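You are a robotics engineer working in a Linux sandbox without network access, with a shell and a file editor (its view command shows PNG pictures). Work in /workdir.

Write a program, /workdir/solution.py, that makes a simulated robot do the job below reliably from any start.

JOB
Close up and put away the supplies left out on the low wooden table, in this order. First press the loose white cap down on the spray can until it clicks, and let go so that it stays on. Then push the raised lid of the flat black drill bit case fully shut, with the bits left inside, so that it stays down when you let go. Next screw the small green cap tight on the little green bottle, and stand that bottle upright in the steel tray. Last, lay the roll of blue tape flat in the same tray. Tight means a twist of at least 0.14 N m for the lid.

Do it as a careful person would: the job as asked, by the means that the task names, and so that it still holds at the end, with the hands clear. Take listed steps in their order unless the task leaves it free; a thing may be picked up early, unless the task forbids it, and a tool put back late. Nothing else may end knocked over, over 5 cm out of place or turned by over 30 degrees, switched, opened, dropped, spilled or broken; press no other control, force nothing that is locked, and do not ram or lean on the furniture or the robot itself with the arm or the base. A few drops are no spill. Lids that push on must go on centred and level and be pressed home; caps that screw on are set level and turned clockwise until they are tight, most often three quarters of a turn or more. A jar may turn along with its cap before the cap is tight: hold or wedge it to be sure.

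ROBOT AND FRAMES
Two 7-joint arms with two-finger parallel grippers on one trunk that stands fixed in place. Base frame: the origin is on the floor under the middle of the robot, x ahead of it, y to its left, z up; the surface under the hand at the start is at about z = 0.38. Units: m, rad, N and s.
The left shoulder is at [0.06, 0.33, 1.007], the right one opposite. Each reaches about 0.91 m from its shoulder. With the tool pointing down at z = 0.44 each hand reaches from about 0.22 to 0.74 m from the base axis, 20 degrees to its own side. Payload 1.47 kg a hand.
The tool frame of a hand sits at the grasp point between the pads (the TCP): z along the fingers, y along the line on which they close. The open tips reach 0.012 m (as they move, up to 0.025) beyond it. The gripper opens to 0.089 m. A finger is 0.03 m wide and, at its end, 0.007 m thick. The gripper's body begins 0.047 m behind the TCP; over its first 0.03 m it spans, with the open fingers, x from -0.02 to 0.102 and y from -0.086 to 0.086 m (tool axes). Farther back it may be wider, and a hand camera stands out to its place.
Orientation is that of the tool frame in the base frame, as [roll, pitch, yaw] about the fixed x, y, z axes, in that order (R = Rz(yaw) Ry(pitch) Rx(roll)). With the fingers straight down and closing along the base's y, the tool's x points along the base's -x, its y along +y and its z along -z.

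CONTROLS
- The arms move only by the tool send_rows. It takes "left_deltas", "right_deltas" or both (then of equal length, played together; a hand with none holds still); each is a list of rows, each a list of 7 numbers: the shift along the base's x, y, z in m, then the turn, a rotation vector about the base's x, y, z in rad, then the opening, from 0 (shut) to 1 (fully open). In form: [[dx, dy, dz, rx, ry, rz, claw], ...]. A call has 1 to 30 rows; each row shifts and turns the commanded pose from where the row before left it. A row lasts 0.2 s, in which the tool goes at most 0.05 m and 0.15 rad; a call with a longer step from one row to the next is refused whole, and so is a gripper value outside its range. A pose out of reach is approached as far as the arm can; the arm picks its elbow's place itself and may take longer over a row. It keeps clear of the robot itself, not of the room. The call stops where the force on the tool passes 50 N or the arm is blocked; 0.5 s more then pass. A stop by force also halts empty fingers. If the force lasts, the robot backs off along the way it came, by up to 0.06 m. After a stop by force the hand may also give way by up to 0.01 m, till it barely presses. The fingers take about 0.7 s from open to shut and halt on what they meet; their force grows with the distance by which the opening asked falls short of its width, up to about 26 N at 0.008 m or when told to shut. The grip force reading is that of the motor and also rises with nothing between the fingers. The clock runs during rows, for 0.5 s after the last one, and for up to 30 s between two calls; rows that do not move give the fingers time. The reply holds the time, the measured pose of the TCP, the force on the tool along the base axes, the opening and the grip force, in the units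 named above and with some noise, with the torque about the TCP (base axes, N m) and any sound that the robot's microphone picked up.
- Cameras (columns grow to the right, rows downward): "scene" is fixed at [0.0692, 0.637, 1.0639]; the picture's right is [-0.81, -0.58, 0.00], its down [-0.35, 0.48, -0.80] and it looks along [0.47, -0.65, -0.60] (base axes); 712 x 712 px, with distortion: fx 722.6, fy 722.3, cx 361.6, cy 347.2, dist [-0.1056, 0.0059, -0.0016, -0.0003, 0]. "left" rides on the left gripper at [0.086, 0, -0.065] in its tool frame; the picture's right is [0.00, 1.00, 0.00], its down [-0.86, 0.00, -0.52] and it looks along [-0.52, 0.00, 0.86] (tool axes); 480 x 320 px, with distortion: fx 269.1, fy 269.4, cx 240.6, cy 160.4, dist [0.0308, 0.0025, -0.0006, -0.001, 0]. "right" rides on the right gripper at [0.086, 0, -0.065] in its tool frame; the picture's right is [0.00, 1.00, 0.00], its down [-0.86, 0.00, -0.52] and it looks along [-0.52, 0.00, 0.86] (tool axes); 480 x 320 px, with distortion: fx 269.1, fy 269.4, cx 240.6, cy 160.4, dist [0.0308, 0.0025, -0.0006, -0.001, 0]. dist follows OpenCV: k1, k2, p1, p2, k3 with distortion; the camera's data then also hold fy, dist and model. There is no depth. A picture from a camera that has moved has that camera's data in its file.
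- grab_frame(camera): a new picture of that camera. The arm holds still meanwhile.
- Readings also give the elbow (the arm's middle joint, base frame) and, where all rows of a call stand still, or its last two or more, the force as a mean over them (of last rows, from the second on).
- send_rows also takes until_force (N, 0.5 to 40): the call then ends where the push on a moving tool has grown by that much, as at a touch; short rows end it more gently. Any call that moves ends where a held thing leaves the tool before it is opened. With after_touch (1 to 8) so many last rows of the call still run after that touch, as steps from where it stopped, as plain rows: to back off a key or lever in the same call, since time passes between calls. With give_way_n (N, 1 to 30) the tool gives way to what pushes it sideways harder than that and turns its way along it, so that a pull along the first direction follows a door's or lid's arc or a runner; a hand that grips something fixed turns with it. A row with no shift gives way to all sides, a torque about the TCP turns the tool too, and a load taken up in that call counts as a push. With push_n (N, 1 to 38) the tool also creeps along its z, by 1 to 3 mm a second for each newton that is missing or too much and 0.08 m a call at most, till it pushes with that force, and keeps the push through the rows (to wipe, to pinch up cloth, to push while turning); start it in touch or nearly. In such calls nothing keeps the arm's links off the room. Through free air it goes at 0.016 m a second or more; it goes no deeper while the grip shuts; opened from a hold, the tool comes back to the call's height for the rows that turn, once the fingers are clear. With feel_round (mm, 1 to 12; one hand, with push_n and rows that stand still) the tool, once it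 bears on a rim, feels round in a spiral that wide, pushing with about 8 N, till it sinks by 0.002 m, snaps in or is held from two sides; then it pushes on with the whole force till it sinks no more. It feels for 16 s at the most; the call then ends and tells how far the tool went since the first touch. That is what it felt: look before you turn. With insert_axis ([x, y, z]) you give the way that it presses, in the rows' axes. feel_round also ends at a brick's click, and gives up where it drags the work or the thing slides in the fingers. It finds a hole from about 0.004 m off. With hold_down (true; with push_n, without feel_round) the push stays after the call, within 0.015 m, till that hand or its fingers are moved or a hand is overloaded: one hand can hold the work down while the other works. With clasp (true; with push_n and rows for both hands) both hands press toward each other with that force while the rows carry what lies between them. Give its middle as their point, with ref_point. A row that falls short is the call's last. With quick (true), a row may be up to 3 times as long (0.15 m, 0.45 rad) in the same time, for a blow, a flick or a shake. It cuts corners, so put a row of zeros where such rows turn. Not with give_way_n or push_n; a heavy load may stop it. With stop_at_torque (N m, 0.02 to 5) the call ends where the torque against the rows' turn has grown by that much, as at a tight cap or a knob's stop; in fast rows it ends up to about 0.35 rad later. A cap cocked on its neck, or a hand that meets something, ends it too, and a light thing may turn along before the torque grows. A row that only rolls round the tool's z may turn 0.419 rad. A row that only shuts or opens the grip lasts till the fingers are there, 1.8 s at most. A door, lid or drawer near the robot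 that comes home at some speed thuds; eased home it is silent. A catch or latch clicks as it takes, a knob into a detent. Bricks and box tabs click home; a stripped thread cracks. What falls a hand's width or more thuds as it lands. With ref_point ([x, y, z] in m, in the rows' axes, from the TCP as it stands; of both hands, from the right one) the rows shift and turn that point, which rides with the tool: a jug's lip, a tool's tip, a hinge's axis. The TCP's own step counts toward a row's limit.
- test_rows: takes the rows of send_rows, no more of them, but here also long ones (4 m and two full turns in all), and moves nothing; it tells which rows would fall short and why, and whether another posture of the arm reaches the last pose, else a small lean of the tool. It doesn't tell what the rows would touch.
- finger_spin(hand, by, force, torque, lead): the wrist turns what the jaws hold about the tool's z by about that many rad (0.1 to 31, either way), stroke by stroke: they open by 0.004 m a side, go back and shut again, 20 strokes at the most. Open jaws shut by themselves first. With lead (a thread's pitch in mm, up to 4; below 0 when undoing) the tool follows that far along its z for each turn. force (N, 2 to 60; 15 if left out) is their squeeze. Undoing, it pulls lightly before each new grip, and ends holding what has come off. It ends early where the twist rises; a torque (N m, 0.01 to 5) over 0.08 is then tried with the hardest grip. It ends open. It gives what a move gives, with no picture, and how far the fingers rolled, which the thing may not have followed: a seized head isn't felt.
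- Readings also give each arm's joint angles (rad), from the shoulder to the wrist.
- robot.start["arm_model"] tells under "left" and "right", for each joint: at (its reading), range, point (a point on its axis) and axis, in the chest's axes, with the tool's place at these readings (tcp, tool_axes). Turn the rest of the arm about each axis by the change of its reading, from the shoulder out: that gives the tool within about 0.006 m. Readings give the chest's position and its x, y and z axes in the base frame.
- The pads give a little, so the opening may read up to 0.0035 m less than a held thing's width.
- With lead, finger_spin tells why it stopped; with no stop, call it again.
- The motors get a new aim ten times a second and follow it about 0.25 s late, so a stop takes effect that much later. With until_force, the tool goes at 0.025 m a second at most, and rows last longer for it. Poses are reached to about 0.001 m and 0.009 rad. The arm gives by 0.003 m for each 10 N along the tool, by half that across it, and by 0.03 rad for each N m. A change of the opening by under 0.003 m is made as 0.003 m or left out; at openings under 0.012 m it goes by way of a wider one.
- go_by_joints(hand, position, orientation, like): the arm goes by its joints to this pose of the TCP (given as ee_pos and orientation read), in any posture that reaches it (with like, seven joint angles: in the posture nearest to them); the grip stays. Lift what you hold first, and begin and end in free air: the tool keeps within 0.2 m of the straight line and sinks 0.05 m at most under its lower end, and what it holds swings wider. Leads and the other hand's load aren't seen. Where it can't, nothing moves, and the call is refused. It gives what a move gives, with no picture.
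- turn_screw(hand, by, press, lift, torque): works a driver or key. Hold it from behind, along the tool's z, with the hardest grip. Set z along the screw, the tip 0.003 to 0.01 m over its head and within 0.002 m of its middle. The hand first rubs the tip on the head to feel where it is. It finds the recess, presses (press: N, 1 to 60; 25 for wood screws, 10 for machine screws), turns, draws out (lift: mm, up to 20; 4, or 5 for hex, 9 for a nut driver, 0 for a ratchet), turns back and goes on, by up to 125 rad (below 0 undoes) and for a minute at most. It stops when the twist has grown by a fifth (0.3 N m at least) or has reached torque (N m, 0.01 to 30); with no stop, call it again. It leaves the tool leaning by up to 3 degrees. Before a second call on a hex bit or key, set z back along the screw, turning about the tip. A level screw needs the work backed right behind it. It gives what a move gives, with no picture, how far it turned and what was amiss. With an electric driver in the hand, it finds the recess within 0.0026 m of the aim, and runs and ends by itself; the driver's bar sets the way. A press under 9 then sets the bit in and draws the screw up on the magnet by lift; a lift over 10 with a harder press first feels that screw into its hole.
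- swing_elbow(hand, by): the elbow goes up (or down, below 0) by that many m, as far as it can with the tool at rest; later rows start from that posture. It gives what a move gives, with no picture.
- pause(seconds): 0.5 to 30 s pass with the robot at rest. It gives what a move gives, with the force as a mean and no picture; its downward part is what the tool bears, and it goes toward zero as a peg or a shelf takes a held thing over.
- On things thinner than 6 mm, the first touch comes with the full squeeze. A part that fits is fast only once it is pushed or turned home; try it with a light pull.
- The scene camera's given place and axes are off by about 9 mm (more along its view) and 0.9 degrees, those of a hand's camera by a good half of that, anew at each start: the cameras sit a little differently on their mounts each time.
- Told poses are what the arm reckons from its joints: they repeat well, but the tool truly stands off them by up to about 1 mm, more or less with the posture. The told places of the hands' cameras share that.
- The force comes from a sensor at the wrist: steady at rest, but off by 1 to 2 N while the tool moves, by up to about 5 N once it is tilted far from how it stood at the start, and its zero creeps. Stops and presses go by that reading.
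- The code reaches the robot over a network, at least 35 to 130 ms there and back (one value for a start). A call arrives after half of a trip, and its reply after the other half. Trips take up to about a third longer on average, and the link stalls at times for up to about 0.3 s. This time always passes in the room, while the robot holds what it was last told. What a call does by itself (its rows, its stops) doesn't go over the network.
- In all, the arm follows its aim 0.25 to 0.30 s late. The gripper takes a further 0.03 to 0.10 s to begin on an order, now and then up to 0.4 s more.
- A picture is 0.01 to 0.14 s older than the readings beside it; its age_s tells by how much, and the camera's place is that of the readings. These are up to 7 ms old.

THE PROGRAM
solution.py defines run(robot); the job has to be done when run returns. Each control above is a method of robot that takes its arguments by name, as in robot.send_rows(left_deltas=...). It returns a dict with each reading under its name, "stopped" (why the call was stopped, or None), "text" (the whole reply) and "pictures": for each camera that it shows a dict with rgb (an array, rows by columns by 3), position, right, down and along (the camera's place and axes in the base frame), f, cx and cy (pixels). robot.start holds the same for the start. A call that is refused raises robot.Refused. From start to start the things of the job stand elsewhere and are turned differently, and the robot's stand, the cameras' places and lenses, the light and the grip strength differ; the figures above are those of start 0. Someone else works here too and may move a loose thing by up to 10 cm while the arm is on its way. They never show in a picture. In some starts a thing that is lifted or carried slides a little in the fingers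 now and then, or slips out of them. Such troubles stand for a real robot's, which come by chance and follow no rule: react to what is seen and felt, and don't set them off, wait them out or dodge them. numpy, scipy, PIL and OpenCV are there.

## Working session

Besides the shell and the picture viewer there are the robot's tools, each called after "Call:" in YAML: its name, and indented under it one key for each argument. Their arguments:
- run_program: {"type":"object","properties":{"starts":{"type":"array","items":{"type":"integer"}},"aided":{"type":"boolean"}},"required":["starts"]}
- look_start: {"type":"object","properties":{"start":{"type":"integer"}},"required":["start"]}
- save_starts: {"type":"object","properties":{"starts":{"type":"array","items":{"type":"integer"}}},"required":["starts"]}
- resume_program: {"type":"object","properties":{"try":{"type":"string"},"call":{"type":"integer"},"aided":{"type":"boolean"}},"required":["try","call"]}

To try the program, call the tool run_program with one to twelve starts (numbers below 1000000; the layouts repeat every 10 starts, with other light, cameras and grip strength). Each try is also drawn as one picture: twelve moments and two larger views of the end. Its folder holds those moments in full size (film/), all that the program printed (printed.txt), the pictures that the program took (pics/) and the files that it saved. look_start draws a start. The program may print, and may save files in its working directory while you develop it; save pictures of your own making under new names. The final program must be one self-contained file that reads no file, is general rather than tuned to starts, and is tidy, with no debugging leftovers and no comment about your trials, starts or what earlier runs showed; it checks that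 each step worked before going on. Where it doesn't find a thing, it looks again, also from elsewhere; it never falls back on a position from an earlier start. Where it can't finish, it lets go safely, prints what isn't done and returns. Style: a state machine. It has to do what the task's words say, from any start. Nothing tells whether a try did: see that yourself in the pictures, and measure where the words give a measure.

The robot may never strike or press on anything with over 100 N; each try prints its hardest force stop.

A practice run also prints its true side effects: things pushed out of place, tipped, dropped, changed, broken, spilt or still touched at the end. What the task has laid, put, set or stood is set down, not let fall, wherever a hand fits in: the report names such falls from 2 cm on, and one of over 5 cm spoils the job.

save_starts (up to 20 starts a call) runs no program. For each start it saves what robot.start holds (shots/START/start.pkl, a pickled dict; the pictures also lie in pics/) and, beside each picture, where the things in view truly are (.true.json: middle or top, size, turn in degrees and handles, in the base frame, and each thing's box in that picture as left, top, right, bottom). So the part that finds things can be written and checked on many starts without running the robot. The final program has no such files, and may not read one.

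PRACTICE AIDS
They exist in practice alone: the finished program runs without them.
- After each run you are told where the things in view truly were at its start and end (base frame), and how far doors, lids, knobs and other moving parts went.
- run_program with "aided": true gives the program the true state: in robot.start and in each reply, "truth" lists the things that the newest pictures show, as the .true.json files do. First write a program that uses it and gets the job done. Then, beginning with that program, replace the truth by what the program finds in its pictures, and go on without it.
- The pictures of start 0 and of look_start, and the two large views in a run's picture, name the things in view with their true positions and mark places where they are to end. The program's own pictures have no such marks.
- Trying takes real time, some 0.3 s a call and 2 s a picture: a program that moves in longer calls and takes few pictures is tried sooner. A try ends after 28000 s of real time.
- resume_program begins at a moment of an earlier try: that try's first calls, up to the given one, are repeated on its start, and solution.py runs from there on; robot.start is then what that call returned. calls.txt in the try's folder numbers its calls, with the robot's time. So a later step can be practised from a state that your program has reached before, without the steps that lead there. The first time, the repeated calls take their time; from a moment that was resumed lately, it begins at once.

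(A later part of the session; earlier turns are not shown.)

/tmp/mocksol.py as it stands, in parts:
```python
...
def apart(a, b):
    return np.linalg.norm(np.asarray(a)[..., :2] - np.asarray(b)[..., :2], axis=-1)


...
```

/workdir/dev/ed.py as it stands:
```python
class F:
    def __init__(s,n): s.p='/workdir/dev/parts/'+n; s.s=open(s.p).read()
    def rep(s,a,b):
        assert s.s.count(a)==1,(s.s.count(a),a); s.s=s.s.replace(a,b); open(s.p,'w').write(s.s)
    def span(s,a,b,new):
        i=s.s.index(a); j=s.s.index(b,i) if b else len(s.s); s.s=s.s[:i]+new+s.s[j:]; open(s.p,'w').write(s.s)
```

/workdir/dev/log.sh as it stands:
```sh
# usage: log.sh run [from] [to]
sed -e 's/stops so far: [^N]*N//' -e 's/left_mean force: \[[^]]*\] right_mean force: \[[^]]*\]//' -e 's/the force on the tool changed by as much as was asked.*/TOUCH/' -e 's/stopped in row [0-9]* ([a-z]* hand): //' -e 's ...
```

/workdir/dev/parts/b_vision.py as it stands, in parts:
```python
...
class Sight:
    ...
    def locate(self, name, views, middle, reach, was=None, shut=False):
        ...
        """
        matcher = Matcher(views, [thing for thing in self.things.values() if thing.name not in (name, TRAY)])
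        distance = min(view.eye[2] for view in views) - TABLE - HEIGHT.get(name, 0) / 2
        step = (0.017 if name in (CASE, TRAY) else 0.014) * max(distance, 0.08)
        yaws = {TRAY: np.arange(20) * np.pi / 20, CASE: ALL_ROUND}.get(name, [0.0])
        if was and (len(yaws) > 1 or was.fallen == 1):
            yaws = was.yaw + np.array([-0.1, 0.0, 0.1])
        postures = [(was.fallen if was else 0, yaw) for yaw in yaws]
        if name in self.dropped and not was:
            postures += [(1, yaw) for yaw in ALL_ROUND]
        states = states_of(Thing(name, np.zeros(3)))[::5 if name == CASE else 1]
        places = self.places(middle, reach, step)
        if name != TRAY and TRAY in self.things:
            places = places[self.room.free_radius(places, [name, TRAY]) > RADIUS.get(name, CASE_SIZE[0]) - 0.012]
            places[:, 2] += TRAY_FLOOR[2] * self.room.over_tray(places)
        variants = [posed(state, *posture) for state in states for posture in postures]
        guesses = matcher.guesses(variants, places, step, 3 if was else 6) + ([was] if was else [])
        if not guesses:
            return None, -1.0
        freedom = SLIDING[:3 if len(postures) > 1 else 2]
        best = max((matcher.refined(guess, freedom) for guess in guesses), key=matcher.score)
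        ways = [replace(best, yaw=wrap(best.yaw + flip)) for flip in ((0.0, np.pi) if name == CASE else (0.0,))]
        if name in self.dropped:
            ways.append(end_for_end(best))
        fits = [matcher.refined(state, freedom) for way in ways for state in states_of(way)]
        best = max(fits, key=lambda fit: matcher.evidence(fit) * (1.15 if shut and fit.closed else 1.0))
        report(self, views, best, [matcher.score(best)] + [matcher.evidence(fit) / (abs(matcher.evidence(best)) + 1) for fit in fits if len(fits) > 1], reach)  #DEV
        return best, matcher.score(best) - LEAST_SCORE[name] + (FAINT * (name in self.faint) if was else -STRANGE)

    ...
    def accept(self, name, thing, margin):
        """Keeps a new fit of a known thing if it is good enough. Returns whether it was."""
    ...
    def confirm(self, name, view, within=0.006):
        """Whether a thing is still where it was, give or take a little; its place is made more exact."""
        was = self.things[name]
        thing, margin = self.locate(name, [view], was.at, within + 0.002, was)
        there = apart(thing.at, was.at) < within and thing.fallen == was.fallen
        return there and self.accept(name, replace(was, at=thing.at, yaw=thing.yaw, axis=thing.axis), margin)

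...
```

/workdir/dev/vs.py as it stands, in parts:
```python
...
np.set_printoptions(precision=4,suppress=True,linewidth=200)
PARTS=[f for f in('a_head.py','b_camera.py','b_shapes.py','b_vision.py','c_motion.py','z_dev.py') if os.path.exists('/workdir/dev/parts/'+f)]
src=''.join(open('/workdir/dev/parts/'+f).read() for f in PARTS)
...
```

```bash
cd /workdir/dev; sh log.sh 054_start410 | grep -v '^[0-9]* [lr] \|look\|take up\|calibrate\|SEE [stbdg]' | head -90 | cut -c1-170
```

```text
1 survey
4 wall (np.float32(32.53575),(np.float64(-0.5599999999999992),np.float64(0.6420000000000002)))
16 try left cost 0.30 [ 0.55    0.12    0.74   -0.2549 -0.05  ]
19 try left cost 0.65 [ 0.45  0.08  0.74  1.33 -0.3 ]
22 try left cost 0.48 [ 0.55    0.12    0.74    3.1951 -0.1   ]
30 try right cost 0.37 [ 0.33   -0.36    0.74   -0.4607 -0.2   ]
33 try right cost 0.55 [ 0.39   -0.08    0.74   -1.2517 -0.3   ]
36 try right cost 0.48 [ 0.49   -0.12    0.74   -3.1457 -0.1   ]
48 wall (np.float32(139.18224),(np.float64(-0.5699999999999992),np.float64(0.6330000000000002)))
55 SEE white cap reach 0.65 [ 0.3854 -0.0913  0.431 ]   [0.64 0.55 1.  ] err [0.4 1.7]
56 bolts [16.0579  0.9985] [[-0.029999999999999985,-0.003999999999999962],[0.02000000000000006,0.038000000000000075]]
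57 set upright
58 try left cost 11.78 [ 0.3871 -0.0868  0.4119  4.35    0.65  ]
63 SEE white cap reach 0.012 [ 0.3849 -0.094   0.431 ]   [0.7  1.   0.48] err [-0.1 -1. ]
66 SEE white cap reach 0.008 [ 0.385  -0.0943  0.431 ]   [0.67 1.   0.6 ] err [ 0.  -1.3]
69 SEE white cap reach 0.008 [ 0.3843 -0.095   0.38  ]   [0.52 0.31 0.99] err [-0.7 -2. ]
71 try left cost 10.83 [ 0.3868 -0.0898  0.4119  4.35    0.65  ]
73 SEE white cap reach 0.012 [ 0.3849 -0.0938  0.431 ]   [0.7  1.   0.46] err [-0.1 -0.8]
76 SEE white cap reach 0.008 [ 0.3852 -0.0945  0.431 ]   [0.66 1.   0.63] err [ 0.2 -1.5]
79 SEE white cap reach 0.008 [ 0.3844 -0.0951  0.38  ]   [0.48 0.14 0.99] err [-0.6 -2.1]
81 try left cost 10.81 [ 0.3869 -0.0899  0.4119  4.35    0.65  ]
83 SEE white cap reach 0.012 [ 0.3849 -0.0936  0.431 ]   [0.71 1.   0.51] err [-0.1 -0.6]
86 SEE white cap reach 0.008 [ 0.3851 -0.0941  0.431 ]   [0.66 1.   0.67] err [ 0.1 -1.1]
89 SEE white cap reach 0.008 [ 0.3843 -0.0952  0.38  ]   [0.51 0.36 0.99] err [-0.7 -2.2]
91 setback: the white cap cannot be gripped
92 recover
100 survey
112 try left cost 0.28 [ 0.55   0.145  0.74  -0.011 -0.05 ]
115 try left cost 0.65 [ 0.45    0.105   0.74    1.5767 -0.3   ]
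118 try left cost 0.48 [ 0.55   0.145  0.74   3.439 -0.1  ]
127 try right cost 0.36 [ 0.33   -0.335   0.74   -0.5685 -0.2   ]
130 try right cost 0.56 [ 0.39   -0.055   0.74   -1.4053 -0.3   ]
133 try right cost 0.49 [ 0.49   -0.095   0.74   -3.2998 -0.1   ]
148 SEE white cap reach 0.65 [ 0.3856 -0.0914  0.431 ]   [0.63 0.55 1.  ] err [0.6 1.6]
149 set upright
150 try left cost 11.80 [ 0.3873 -0.0869  0.4119  4.35    0.65  ]
155 SEE white cap reach 0.012 [ 0.3846 -0.0934  0.431 ]   [0.69 1.   0.49] err [-0.4 -0.4]
158 SEE white cap reach 0.008 [ 0.385  -0.0939  0.431 ]   [0.67 1.   0.64] err [ 0.  -0.9]
161 SEE white cap reach 0.008 [ 0.3842 -0.0953  0.38  ]   [0.52 0.38 0.99] err [-0.8 -2.3]
163 try left cost 10.94 [ 0.3867 -0.0894  0.4119  4.35    0.65  ]
165 SEE white cap reach 0.012 [ 0.3849 -0.094   0.431 ]   [0.69 1.   0.46] err [-0.1 -1. ]
168 SEE white cap reach 0.008 [ 0.3849 -0.0941  0.431 ]   [0.66 1.   0.65] err [-0.1 -1.1]
171 SEE white cap reach 0.008 [ 0.3842 -0.0952  0.38  ]   [0.51 0.38 0.99] err [-0.8 -2.2]
173 try left cost 10.90 [ 0.3866 -0.0896  0.4119  4.35    0.65  ]
175 SEE white cap reach 0.012 [ 0.3851 -0.0935  0.431 ]   [0.7  1.   0.49] err [ 0.1 -0.5]
178 SEE white cap reach 0.008 [ 0.3851 -0.0942  0.431 ]   [0.67 1.   0.69] err [ 0.1 -1.2]
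181 SEE white cap reach 0.008 [ 0.384  -0.0954  0.38  ]   [0.48 0.47 0.99] err [-1.  -2.4]
183 setback: the white cap cannot be gripped
184 recover
192 survey
204 try left cost 0.25 [ 0.55    0.17    0.74    0.2344 -0.05  ]
207 try left cost 0.65 [ 0.45    0.13    0.74    1.8261 -0.3   ]
210 try left cost 0.48 [ 0.55    0.17    0.74    3.6844 -0.1   ]
219 try right cost 0.38 [ 0.33   -0.31    0.74   -0.6761 -0.2   ]
222 try right cost 0.56 [ 0.39   -0.03    0.74   -1.5622 -0.3   ]
225 try right cost 0.48 [ 0.49   -0.07    0.74   -3.4562 -0.1   ]
240 SEE white cap reach 0.65 [ 0.3857 -0.0912  0.431 ]   [0.61 0.6  1.  ] err [0.7 1.8]
241 set upright
242 try left cost 11.81 [ 0.3874 -0.0867  0.4119  4.35    0.65  ]
247 SEE white cap reach 0.012 [ 0.3848 -0.0936  0.431 ]   [0.69 1.   0.51] err [-0.2 -0.6]
250 SEE white cap reach 0.008 [ 0.385  -0.0942  0.431 ]   [0.67 1.   0.66] err [-0.  -1.2]
253 SEE white cap reach 0.008 [ 0.3845 -0.0949  0.38  ]   [0.51 0.3  0.99] err [-0.5 -1.9]
255 try left cost 10.86 [ 0.3867 -0.0896  0.4119  4.35    0.65  ]
257 SEE white cap reach 0.012 [ 0.3849 -0.0936  0.431 ]   [0.69 1.   0.5 ] err [-0.1 -0.6]
260 SEE white cap reach 0.008 [ 0.385  -0.0943  0.431 ]   [0.65 1.   0.64] err [-0.  -1.3]
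263 SEE white cap reach 0.008 [ 0.3844 -0.0951  0.38  ]   [0.46 0.13 0.99] err [-0.6 -2.1]
265 try left cost 10.83 [ 0.3867 -0.0898  0.4119  4.35    0.65  ]
267 SEE white cap reach 0.012 [ 0.385  -0.0939  0.431 ]   [0.69 1.   0.5 ] err [-0.  -0.9]
270 SEE white cap reach 0.008 [ 0.3849 -0.0943  0.431 ]   [0.63 1.   0.62] err [-0.1 -1.3]
273 SEE white cap reach 0.008 [ 0.3842 -0.0951  0.38  ]   [0.5  0.29 0.99] err [-0.8 -2.1]
275 setback: the white cap cannot be gripped
276 recover
284 survey
296 try left cost 0.31 [ 0.55    0.12    0.74   -0.2549 -0.05  ]
299 try left cost 0.65 [ 0.45  0.08  0.74  1.33 -0.3 ]
302 try left cost 0.48 [ 0.55    0.12    0.74    3.1951 -0.1   ]
310 try right cost 0.36 [ 0.33   -0.36    0.74   -0.4607 -0.2   ]
313 try right cost 0.55 [ 0.39   -0.08    0.74   -1.2517 -0.3   ]
316 try right cost 0.52 [ 0.49   -0.12    0.74   -3.1457 -0.1   ]
331 SEE white cap reach 0.65 [ 0.3854 -0.0912  0.431 ]   [0.64 0.56 1.  ] err [0.4 1.8]
332 set upright
333 try left cost 11.81 [ 0.3872 -0.0867  0.4119  4.35    0.65  ]
338 SEE white cap reach 0.012 [ 0.3848 -0.0938  0.431 ]   [0.7  1.   0.52] err [-0.2 -0.8]
341 SEE white cap reach 0.008 [ 0.3848 -0.0945  0.431 ]   [0.68 1.   0.64] err [-0.2 -1.5]
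344 SEE white cap reach 0.008 [ 0.3843 -0.0952  0.38  ]   [0.5  0.3  0.99] err [-0.7 -2.2]
346 try left cost 10.81 [ 0.3865 -0.09    0.4119  4.35    0.65  ]
348 SEE white cap reach 0.012 [ 0.3848 -0.0939  0.431 ]   [0.7  1.   0.47] err [-0.2 -0.9]
351 SEE white cap reach 0.008 [ 0.3853 -0.0941  0.431 ]   [0.65 1.   0.69] err [ 0.3 -1.1]
354 SEE white cap reach 0.008 [ 0.3846 -0.0952  0.38  ]   [0.51 0.36 0.99] err [-0.4 -2.2]
356 try left cost 10.89 [ 0.387  -0.0896  0.4119  4.35    0.65  ]
```

```bash
cd /workdir/dev; cat v23.py; sh log.sh 054_start410 59 70 | cut -c1-170; python3 v23.py 054_start410 10 11 12 ; ls /workdir/runs/*/shots.seq | wc -l
```

```text
from vs import *
run=sys.argv[1]; V,M,T,wall=load(run); ks=[int(x) for x in sys.argv[2:]]
mont([cv2.resize(bgr(V[k],.7),None,fx=1.3,fy=1.3) for k in ks],3,labels=[str(k) for k in ks])
for n,t in V[ks[-1]].shot['known'].items(): print(n,t['at'],'%.2f'%t['yaw'])
for t in V[ks[0]].shot['truth']: print(t['name'],t.get('centre'),t.get('size'),t.get('yaw'))
59 l 195.7 [0.3877,0.0431,0.6741] yaw -2.81 tilt 0.49 F [0.2,0.0,-0.2] Tz -0.04 o 0.089 q [0.1,0.8,0.5,2.1,0.0,0.7,0.8]
60 l 197.8 [0.3871,-0.0849,0.6389] yaw -1.93 tilt 0.64 F [0.3,0.1,0.0] Tz -0.04 o 0.089 q [0.1,1.0,0.7,2.1,0.5,0.1,1.2]
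61 l 199.4 [0.3871,-0.085,0.4805] yaw -1.93 tilt 0.65 F [-0.1,0.1,0.1] Tz -0.01 o 0.089 q [0.2,1.5,0.6,1.7,0.4,0.1,1.0]
62 look 10
63 SEE white cap reach 0.012 [ 0.3849 -0.094   0.431 ]   [0.7  1.   0.48] err [-0.1 -1. ]
64 l 201.8 [0.3871,-0.0875,0.4458] yaw -1.93 tilt 0.65 F [0.4,0.1,0.2] Tz -0.04 o 0.089 q [0.2,1.6,0.6,1.6,0.4,0.1,1.0]
65 look 11
66 SEE white cap reach 0.008 [ 0.385  -0.0943  0.431 ]   [0.67 1.   0.6 ] err [ 0.  -1.3]
67 l 204.2 [0.3863,-0.0879,0.4108] yaw -1.93 tilt 0.65 F [0.4,-0.2,0.3] Tz -0.05 o 0.089 q [0.2,1.7,0.6,1.4,0.4,0.1,1.0]
68 look 12
69 SEE white cap reach 0.008 [ 0.3843 -0.095   0.38  ]   [0.52 0.31 0.99] err [-0.7 -2. ]
70 l 205.5 [0.3869,-0.0873,0.4804] yaw -1.93 tilt 0.64 F [0.2,0.2,-0.1] Tz -0.03 o 0.089 q [0.2,1.5,0.6,1.7,0.5,0.1,1.0]
tray [0.3104 0.0087 0.38  ] 3.06
spray can [ 0.3832 -0.3954  0.38  ] 0.00
bottle [0.6992 0.1691 0.38  ] 0.00
drill bit case [0.5097 0.0103 0.38  ] -0.00
tape [0.4087 0.1366 0.38  ] 0.00
green cap [0.569  0.2496 0.38  ] 0.00
white cap [ 0.385  -0.0943  0.431 ] 0.00
spray can [0.383, -0.396, 0.469] [0.066, 0.066, 0.179] 67.0
drill bit case lid [0.545, 0.01, 0.428] None None
empty oil bottle [0.7, 0.169, 0.444] [0.044, 0.044, 0.128] -156.0
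bolt dish None [0.142, 0.092] -5.0
insulating tape [0.409, 0.137, 0.389] [0.062, 0.062, 0.019] -175.0
lid [0.385, -0.093, 0.406] [0.066, 0.066, 0.051] -15.0
parts tray [0.311, 0.009, 0.392] [0.16, 0.11, 0.025] -5.0
box bolt [0.324, 0.049, 0.39] [0.014, 0.014, 0.022] -40.0
drill bit case [0.51, 0.01, 0.39] [0.12, 0.056, 0.02] -90.0
drill bit [0.496, 0.02, 0.387] [0.075, 0.007, 0.006] -90.0
drill bit [0.51, 0.015, 0.387] [0.085, 0.007, 0.006] -90.0
drill bit [0.524, 0.01, 0.387] [0.095, 0.007, 0.006] -90.0
box bolt [0.274, 0.051, 0.39] [0.014, 0.014, 0.022] 31.0
job sheet [0.556, 0.135, 0.381] None None
lid [0.57, 0.25, 0.388] [0.028, 0.028, 0.016] -90.0
162
```

View /workdir/pics/m0.png

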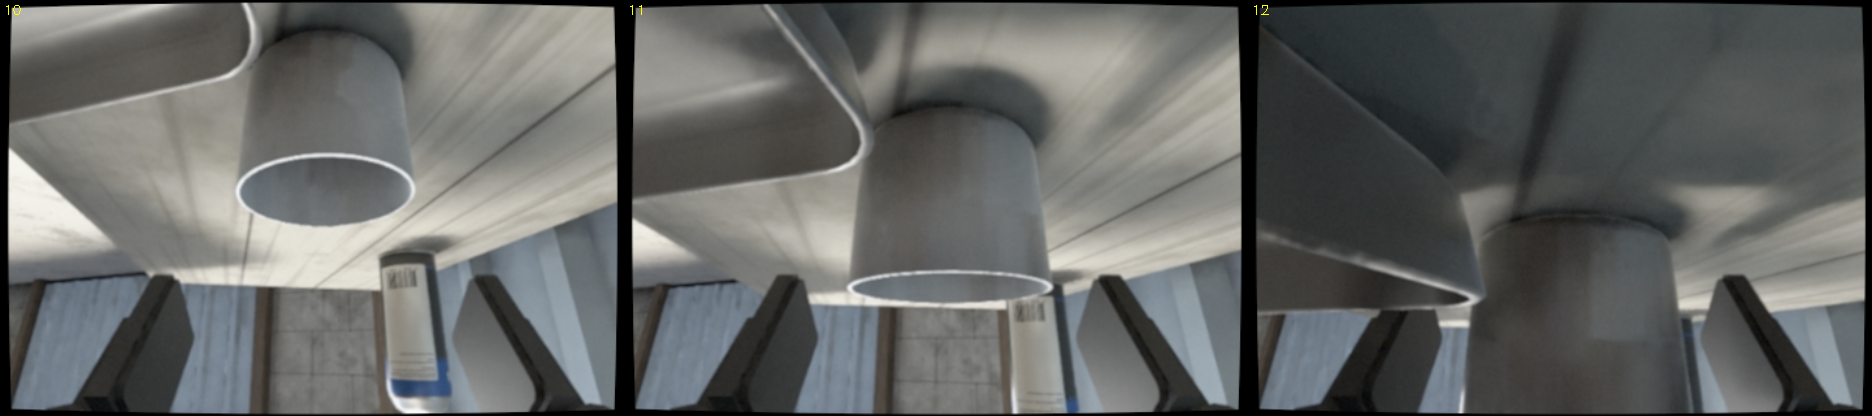

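```bash
cd /workdir/dev; cat vs.py; cat > p67.py <<'E'
from ed import F
f=F('b_vision.py')
f.rep("        if name in self.dropped:\n            ways","        if name in self.dropped and not was:\n            ways")
f.rep('''        there = apart(thing.at, was.at) < within and thing.fallen == was.fallen
        return there and self.accept(name, replace(was, at=thing.at, yaw=thing.yaw, axis=thing.axis), margin)''',
'''        now = replace(was, at=thing.at, yaw=thing.yaw, axis=thing.axis)
        return apart(now.at, was.at) < within and self.accept(name, now, margin)''')
E
python3 p67.py; ls /workdir/runs/*/shots.seq | sed 's/.*runs.//; s/_.*//' | uniq -c | tr '\n' ' '
```

```text
"""dev helpers for vision"""
import pickle,sys,types,os,time,glob,numpy as np,cv2
from mont import mont
np.set_printoptions(precision=4,suppress=True,linewidth=200)
PARTS=[f for f in('a_head.py','b_camera.py','b_shapes.py','b_vision.py','c_motion.py','z_dev.py') if os.path.exists('/workdir/dev/parts/'+f)]
src=''.join(open('/workdir/dev/parts/'+f).read() for f in PARTS)
open('/tmp/vsol.py','w').write(src)
S=types.ModuleType('S'); sys.modules['S']=S; exec(compile(src,'/tmp/vsol.py','exec'),S.__dict__)
NAMES={'spray can':S.CAN,'empty oil bottle':S.BOTTLE,'insulating tape':S.TAPE,'parts tray':S.TRAY,'drill bit case':S.CASE}
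def named(truth):
    return {((S.WHITE_CAP if t['size'][0]>.05 else S.GREEN_CAP) if t['name']=='lid' else NAMES.get(t['name'],t['name'])):t for t in truth}
def shots(run):
    d=f'/workdir/runs/{run}/'
    if os.path.exists(d+'shots.pkl'): return pickle.load(open(d+'shots.pkl','rb'))
    f=open(d+'shots.seq','rb'); out=[]
    while f.peek(1): out.append(pickle.load(f))
    return out
def load(run):
    """views (hand cameras), mounts, truth at start, wall"""
    sh=shots(run); T={}
    if 'T' in sh[-1]: T=named(sh[-1]['T'].values()); sh=sh[:-1]
    else:
        for s in sh[:7][::-1]: T.update(named(s['truth'] or []))
    mounts={'left':np.zeros(6),'right':np.zeros(6)}; V=[]
    for s in sh:
        if s['cam']=='scene': continue
        v=S.View(s['pic'],mounts[s['cam']],S.finger_corners(np.array(s['pose'][0]),s['pose'][1],s.get('opening') or .0888)); v.shot=s; v.load=s.get('held') and S.Thing(**s['held']); v.cam=s['cam']; v.truth=named(s.get('truth') or []); V.append(v)
    A=-0.579; wall=T and (A,0.604+(np.array(T['drill bit case lid']['pivot'][:2])-[0.538,0.06])@S.heading(np.array(A))[:2])
    return V,mounts,T,wall
def bgr(v,gain=1): return np.uint8(np.clip(255*(v.rgb[...,::-1]/255)**gain,0,255)).copy()
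def things_of(T):
    """truth -> Things"""
    out={}
    for n,t in T.items():
        if n not in S.SHAPES: continue
        th=S.Thing(n,np.array([*t['centre'][:2],max(t['foot_top_z'][0],S.TABLE) if n not in(S.TRAY,S.CASE) else S.TABLE]))
        if n==S.TRAY: th.yaw=np.radians(t['yaw'])
        if n==S.CASE: th.yaw=np.radians(t['yaw']+90); th.lid=np.radians(T['drill bit case lid']['now']); th.closed=th.lid<.03
        out[n]=th
    for a,b in((S.CAN,S.WHITE_CAP),(S.BOTTLE,S.GREEN_CAP)):
        if a in out and b in out and S.apart(out[a].at,out[b].at)<.012 and abs(out[b].at[2]-out[a].at[2]-S.CAP_SEAT[a])<.006: out[a].closed=True; del out[b]
    return out
def job(run,cal=True):
    """calibrated views with cumulative truth things"""
    V,M,T,wall=load(run); f=f'/tmp/cal_{run}.pkl'
    if cal:
        if not os.path.exists(f):
            S.print=lambda *a:None
            S.calibrate([v for v in V if not v.shot.get('load')][:22],wall); pickle.dump(M,open(f,'wb')); del S.print
        for k,m in pickle.load(open(f,'rb')).items(): M[k][:]=m
        for v in V: v.sway=np.zeros(6)
    C=dict(T)
    for v in V: C.update(v.truth); v.things=things_of(C); v.T=dict(C)
    return V,M,T,wall
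def crop(v,things,size=300,pad=12,gain=.7,dots=True,centre=None):
    P=np.concatenate([c for c,_ in S.parts_of(things[0])]); px=v.project(P); lo,hi=np.maximum(px.min(0),0),np.minimum(px.max(0),[480,320]); c=(lo+hi)/2; h=max(hi-lo)/2+pad; k=size/2/h
    A=np.float32([[k,0,size/2-k*c[0]],[0,k,size/2-k*c[1]]]); im=cv2.warpAffine(bgr(v,gain),A,(size,size),flags=cv2.INTER_CUBIC)
    for th,col in zip(things,[(0,0,255),(0,255,255),(255,0,255)]*3):
        if dots:
            for q in v.project(S.outline(v,S.parts_of(th),110)[0]): cv2.circle(im,np.int32((A@[*q,1])*16),14,col,-1,cv2.LINE_AA,4)
    return im
JOBS=[f'021_start{k}' for k in (20,21,26,27,28,29)]+[f'020_start{k}' for k in (25,)]+[f'018_start{k}' for k in (22,23,24)]+[f'015_start{k}' for k in (0,1,2,3,4,6,7,8,9)]+['014_start5']
def others(v,n): return [t for k,t in v.things.items() if k not in(n,S.TRAY)]
      4 023       6 024       8 025      12 026      12 027      12 036      12 037      12 038      12 039       6 041      12 042       8 043       3 044       4 046      10 047       4 048      12 049      12 052       1 054 
```

```bash
cd /workdir/dev; ls; wc -l parts/*.py; cat build.sh; cat parts/z_resume.py; cat vs.py
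```

```text
__pycache__
build.sh
cmpm.py
ds.py
ed.py
emu.py
fall.py
fi.py
final_045.py
final_053.py
geo.py
hold_map.py
kin.py
lay.py
lib.py
log.sh
mk.sh
mk1.sh
mock.py
mont.py
p60.py
p61.py
p62.py
p63.py
p64.py
p65.py
p66.py
p67.py
parts
parts_049
parts_053
rp.py
see.sh
showhold.py
stats.py
sum.sh
t1.py
t10.py
t11.py
t12.py
t13.py
t14.py
t15.py
t16.py
t17.py
t18.py
t2.py
t20.py
t21.py
t22.py
t23.py
t24.py
t25.py
t26.py
t27.py
t28.py
t3.py
t30.py
t31.py
t32.py
t33.py
t4.py
t5.py
t6.py
t7.py
t8.py
t9.py
v0.py
v1.py
v10.py
v11.py
v12.py
v13.py
v14.py
v15.py
v16.py
v17.py
v18.py
v19.py
v2.py
v20.py
v21.py
v22.py
v23.py
v24.py
v25.py
v26.py
v27.py
v3.py
v4.py
v5.py
v6.py
v7.py
v8.py
v9.py
vs.py
wd.py
   127 parts/a_head.py
   152 parts/b_camera.py
   186 parts/b_shapes.py
    58 parts/b_truth.py
   210 parts/b_vision.py
   478 parts/c_motion.py
   875 parts/d_job.py
    11 parts/z_cock.py
    27 parts/z_dev.py
    55 parts/z_mix.py
    10 parts/z_resume.py
    20 parts/z_shift.py
  2209 total
cd /workdir/dev/parts
V="b_camera.py b_shapes.py b_vision.py"
if [ "$1" = truth ]; then cat a_head.py b_truth.py c_motion.py d_job.py z_dev.py > /workdir/solution.py
elif [ "$1" = final ]; then cat a_head.py $V c_motion.py d_job.py | grep -v '#DEV' > /workdir/solution.py
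else cat a_head.py $V c_motion.py d_job.py z_dev.py > /workdir/solution.py; fi
python3 -m py_compile /workdir/solution.py
[ "$1" = final ] || sed -i 's/^def run(robot):/def run(robot):\n    import sys; sys.stdout=open("log.txt","w",buffering=1)/' /workdir/solution.py
[ "$2" = survey ] && sed -i 's/^ONLY_SURVEY = False/ONLY_SURVEY = True/' /workdir/solution.py
true


_run = run
def run(robot):
    robot.start.setdefault('arm_model', {'left': {'at': [-0.57491, 0.55885, 0.70564, 1.95529, -0.49672, 0.80652, -2.73179], 'range': [[-3.05433, 3.05433], [-2.02458, 2.05949], [-3.05433, 3.05433], [-0.05236, 3.15905], [-3.05433, 3.05433], [-1.65806, 3.10669], [-3.05433, 3.05433]], 'point': [[0.06, 0.33, 0.0], [0.06, 0.33, 0.0], [0.1904, 0.4145, 0.2484], [0.2373, 0.4043, 0.2272], [0.5221, 0.321, 0.0393], [0.5221, 0.321, 0.0393], [0.5918, 0.2908, -0.0577]], 'axis': [[0.0, 0.0, -1.0], [-0.5438, 0.8392, 0.0], [-0.445, -0.2883, -0.8478], [0.0474, 0.9378, -0.3438], [-0.6621, 0.2873, 0.6922], [0.3981, 0.9173, 0.0001], [0.0001, -0.0001, 1.0]], 'slides': [False, False, False, False, False, False, False], 'tcp': [0.5917, 0.2908, -0.2075], 'tool_axes': [[-1.0, -0.0003, 0.0001], [-0.0003, 1.0, 0.0001], [-0.0001, 0.0001, -1.0]]}, 'right': {'at': [1.14755, -0.16074, -0.76341, 2.82324, -0.26023, 0.44768, -2.51519], 'range': [[-3.05433, 3.05433], [-2.02458, 2.05949], [-3.05433, 3.05433], [-0.05236, 3.15905], [-3.05433, 3.05433], [-1.65806, 3.10669], [-3.05433, 3.05433]], 'point': [[0.06, -0.33, 0.0], [0.06, -0.33, 0.0], [0.0407, -0.3727, 0.2892], [0.0892, -0.3535, 0.2953], [0.276, -0.2434, 0.019], [0.276, -0.2434, 0.019], [0.3376, -0.1989, -0.0779]], 'axis': [[0.0, 0.0, 1.0], [-0.9118, 0.4107, 0.0], [-0.0657, -0.1459, 0.9871], [-0.3784, 0.919, 0.1106], [0.3514, 0.2532, -0.9013], [-0.586, 0.8103, -0.0008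], [0.0008, -0.0004, -1.0]], 'slides': [False, False, False, False, False, False, False], 'tcp': [0.3377, -0.1989, -0.2277], 'tool_axes': [[-1.0, 0.0003, -0.0008], [0.0002, 1.0, -0.0004], [0.0008, -0.0004, -1.0]]}})
    init = Job.__init__
    def again(self, robot):
        init(self, robot); self.sight.dropped |= {WHITE_CAP}
    Job.__init__ = again
    _run(robot)
"""dev helpers for vision"""
import pickle,sys,types,os,time,glob,numpy as np,cv2
from mont import mont
np.set_printoptions(precision=4,suppress=True,linewidth=200)
PARTS=[f for f in('a_head.py','b_camera.py','b_shapes.py','b_vision.py','c_motion.py','z_dev.py') if os.path.exists('/workdir/dev/parts/'+f)]
src=''.join(open('/workdir/dev/parts/'+f).read() for f in PARTS)
open('/tmp/vsol.py','w').write(src)
S=types.ModuleType('S'); sys.modules['S']=S; exec(compile(src,'/tmp/vsol.py','exec'),S.__dict__)
NAMES={'spray can':S.CAN,'empty oil bottle':S.BOTTLE,'insulating tape':S.TAPE,'parts tray':S.TRAY,'drill bit case':S.CASE}
def named(truth):
    return {((S.WHITE_CAP if t['size'][0]>.05 else S.GREEN_CAP) if t['name']=='lid' else NAMES.get(t['name'],t['name'])):t for t in truth}
def shots(run):
    d=f'/workdir/runs/{run}/'
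    if os.path.exists(d+'shots.pkl'): return pickle.load(open(d+'shots.pkl','rb'))
    f=open(d+'shots.seq','rb'); out=[]
    while f.peek(1): out.append(pickle.load(f))
    return out
def load(run):
    """views (hand cameras), mounts, truth at start, wall"""
    sh=shots(run); T={}
    if 'T' in sh[-1]: T=named(sh[-1]['T'].values()); sh=sh[:-1]
    else:
        for s in sh[:7][::-1]: T.update(named(s['truth'] or []))
    mounts={'left':np.zeros(6),'right':np.zeros(6)}; V=[]
    for s in sh:
        if s['cam']=='scene': continue
        v=S.View(s['pic'],mounts[s['cam']],S.finger_corners(np.array(s['pose'][0]),s['pose'][1],s.get('opening') or .0888)); v.shot=s; v.load=s.get('held') and S.Thing(**s['held']); v.cam=s['cam']; v.truth=named(s.get('truth') or []); V.append(v)
    A=-0.579; wall=T and (A,0.604+(np.array(T['drill bit case lid']['pivot'][:2])-[0.538,0.06])@S.heading(np.array(A))[:2])
    return V,mounts,T,wall
def bgr(v,gain=1): return np.uint8(np.clip(255*(v.rgb[...,::-1]/255)**gain,0,255)).copy()
def things_of(T):
    """truth -> Things"""
    out={}
    for n,t in T.items():
        if n not in S.SHAPES: continue
        th=S.Thing(n,np.array([*t['centre'][:2],max(t['foot_top_z'][0],S.TABLE) if n not in(S.TRAY,S.CASE) else S.TABLE]))
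        if n==S.TRAY: th.yaw=np.radians(t['yaw'])
        if n==S.CASE: th.yaw=np.radians(t['yaw']+90); th.lid=np.radians(T['drill bit case lid']['now']); th.closed=th.lid<.03
        out[n]=th
    for a,b in((S.CAN,S.WHITE_CAP),(S.BOTTLE,S.GREEN_CAP)):
        if a in out and b in out and S.apart(out[a].at,out[b].at)<.012 and abs(out[b].at[2]-out[a].at[2]-S.CAP_SEAT[a])<.006: out[a].closed=True; del out[b]
    return out
def job(run,cal=True):
    """calibrated views with cumulative truth things"""
    V,M,T,wall=load(run); f=f'/tmp/cal_{run}.pkl'
    if cal:
        if not os.path.exists(f):
            S.print=lambda *a:None
            S.calibrate([v for v in V if not v.shot.get('load')][:22],wall); pickle.dump(M,open(f,'wb')); del S.print
        for k,m in pickle.load(open(f,'rb')).items(): M[k][:]=m
        for v in V: v.sway=np.zeros(6)
    C=dict(T)
    for v in V: C.update(v.truth); v.things=things_of(C); v.T=dict(C)
    return V,M,T,wall
def crop(v,things,size=300,pad=12,gain=.7,dots=True,centre=None):
    P=np.concatenate([c for c,_ in S.parts_of(things[0])]); px=v.project(P); lo,hi=np.maximum(px.min(0),0),np.minimum(px.max(0),[480,320]); c=(lo+hi)/2; h=max(hi-lo)/2+pad; k=size/2/h
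    A=np.float32([[k,0,size/2-k*c[0]],[0,k,size/2-k*c[1]]]); im=cv2.warpAffine(bgr(v,gain),A,(size,size),flags=cv2.INTER_CUBIC)
    for th,col in zip(things,[(0,0,255),(0,255,255),(255,0,255)]*3):
        if dots:
            for q in v.project(S.outline(v,S.parts_of(th),110)[0]): cv2.circle(im,np.int32((A@[*q,1])*16),14,col,-1,cv2.LINE_AA,4)
    return im
JOBS=[f'021_start{k}' for k in (20,21,26,27,28,29)]+[f'020_start{k}' for k in (25,)]+[f'018_start{k}' for k in (22,23,24)]+[f'015_start{k}' for k in (0,1,2,3,4,6,7,8,9)]+['014_start5']
def others(v,n): return [t for k,t in v.things.items() if k not in(n,S.TRAY)]
```

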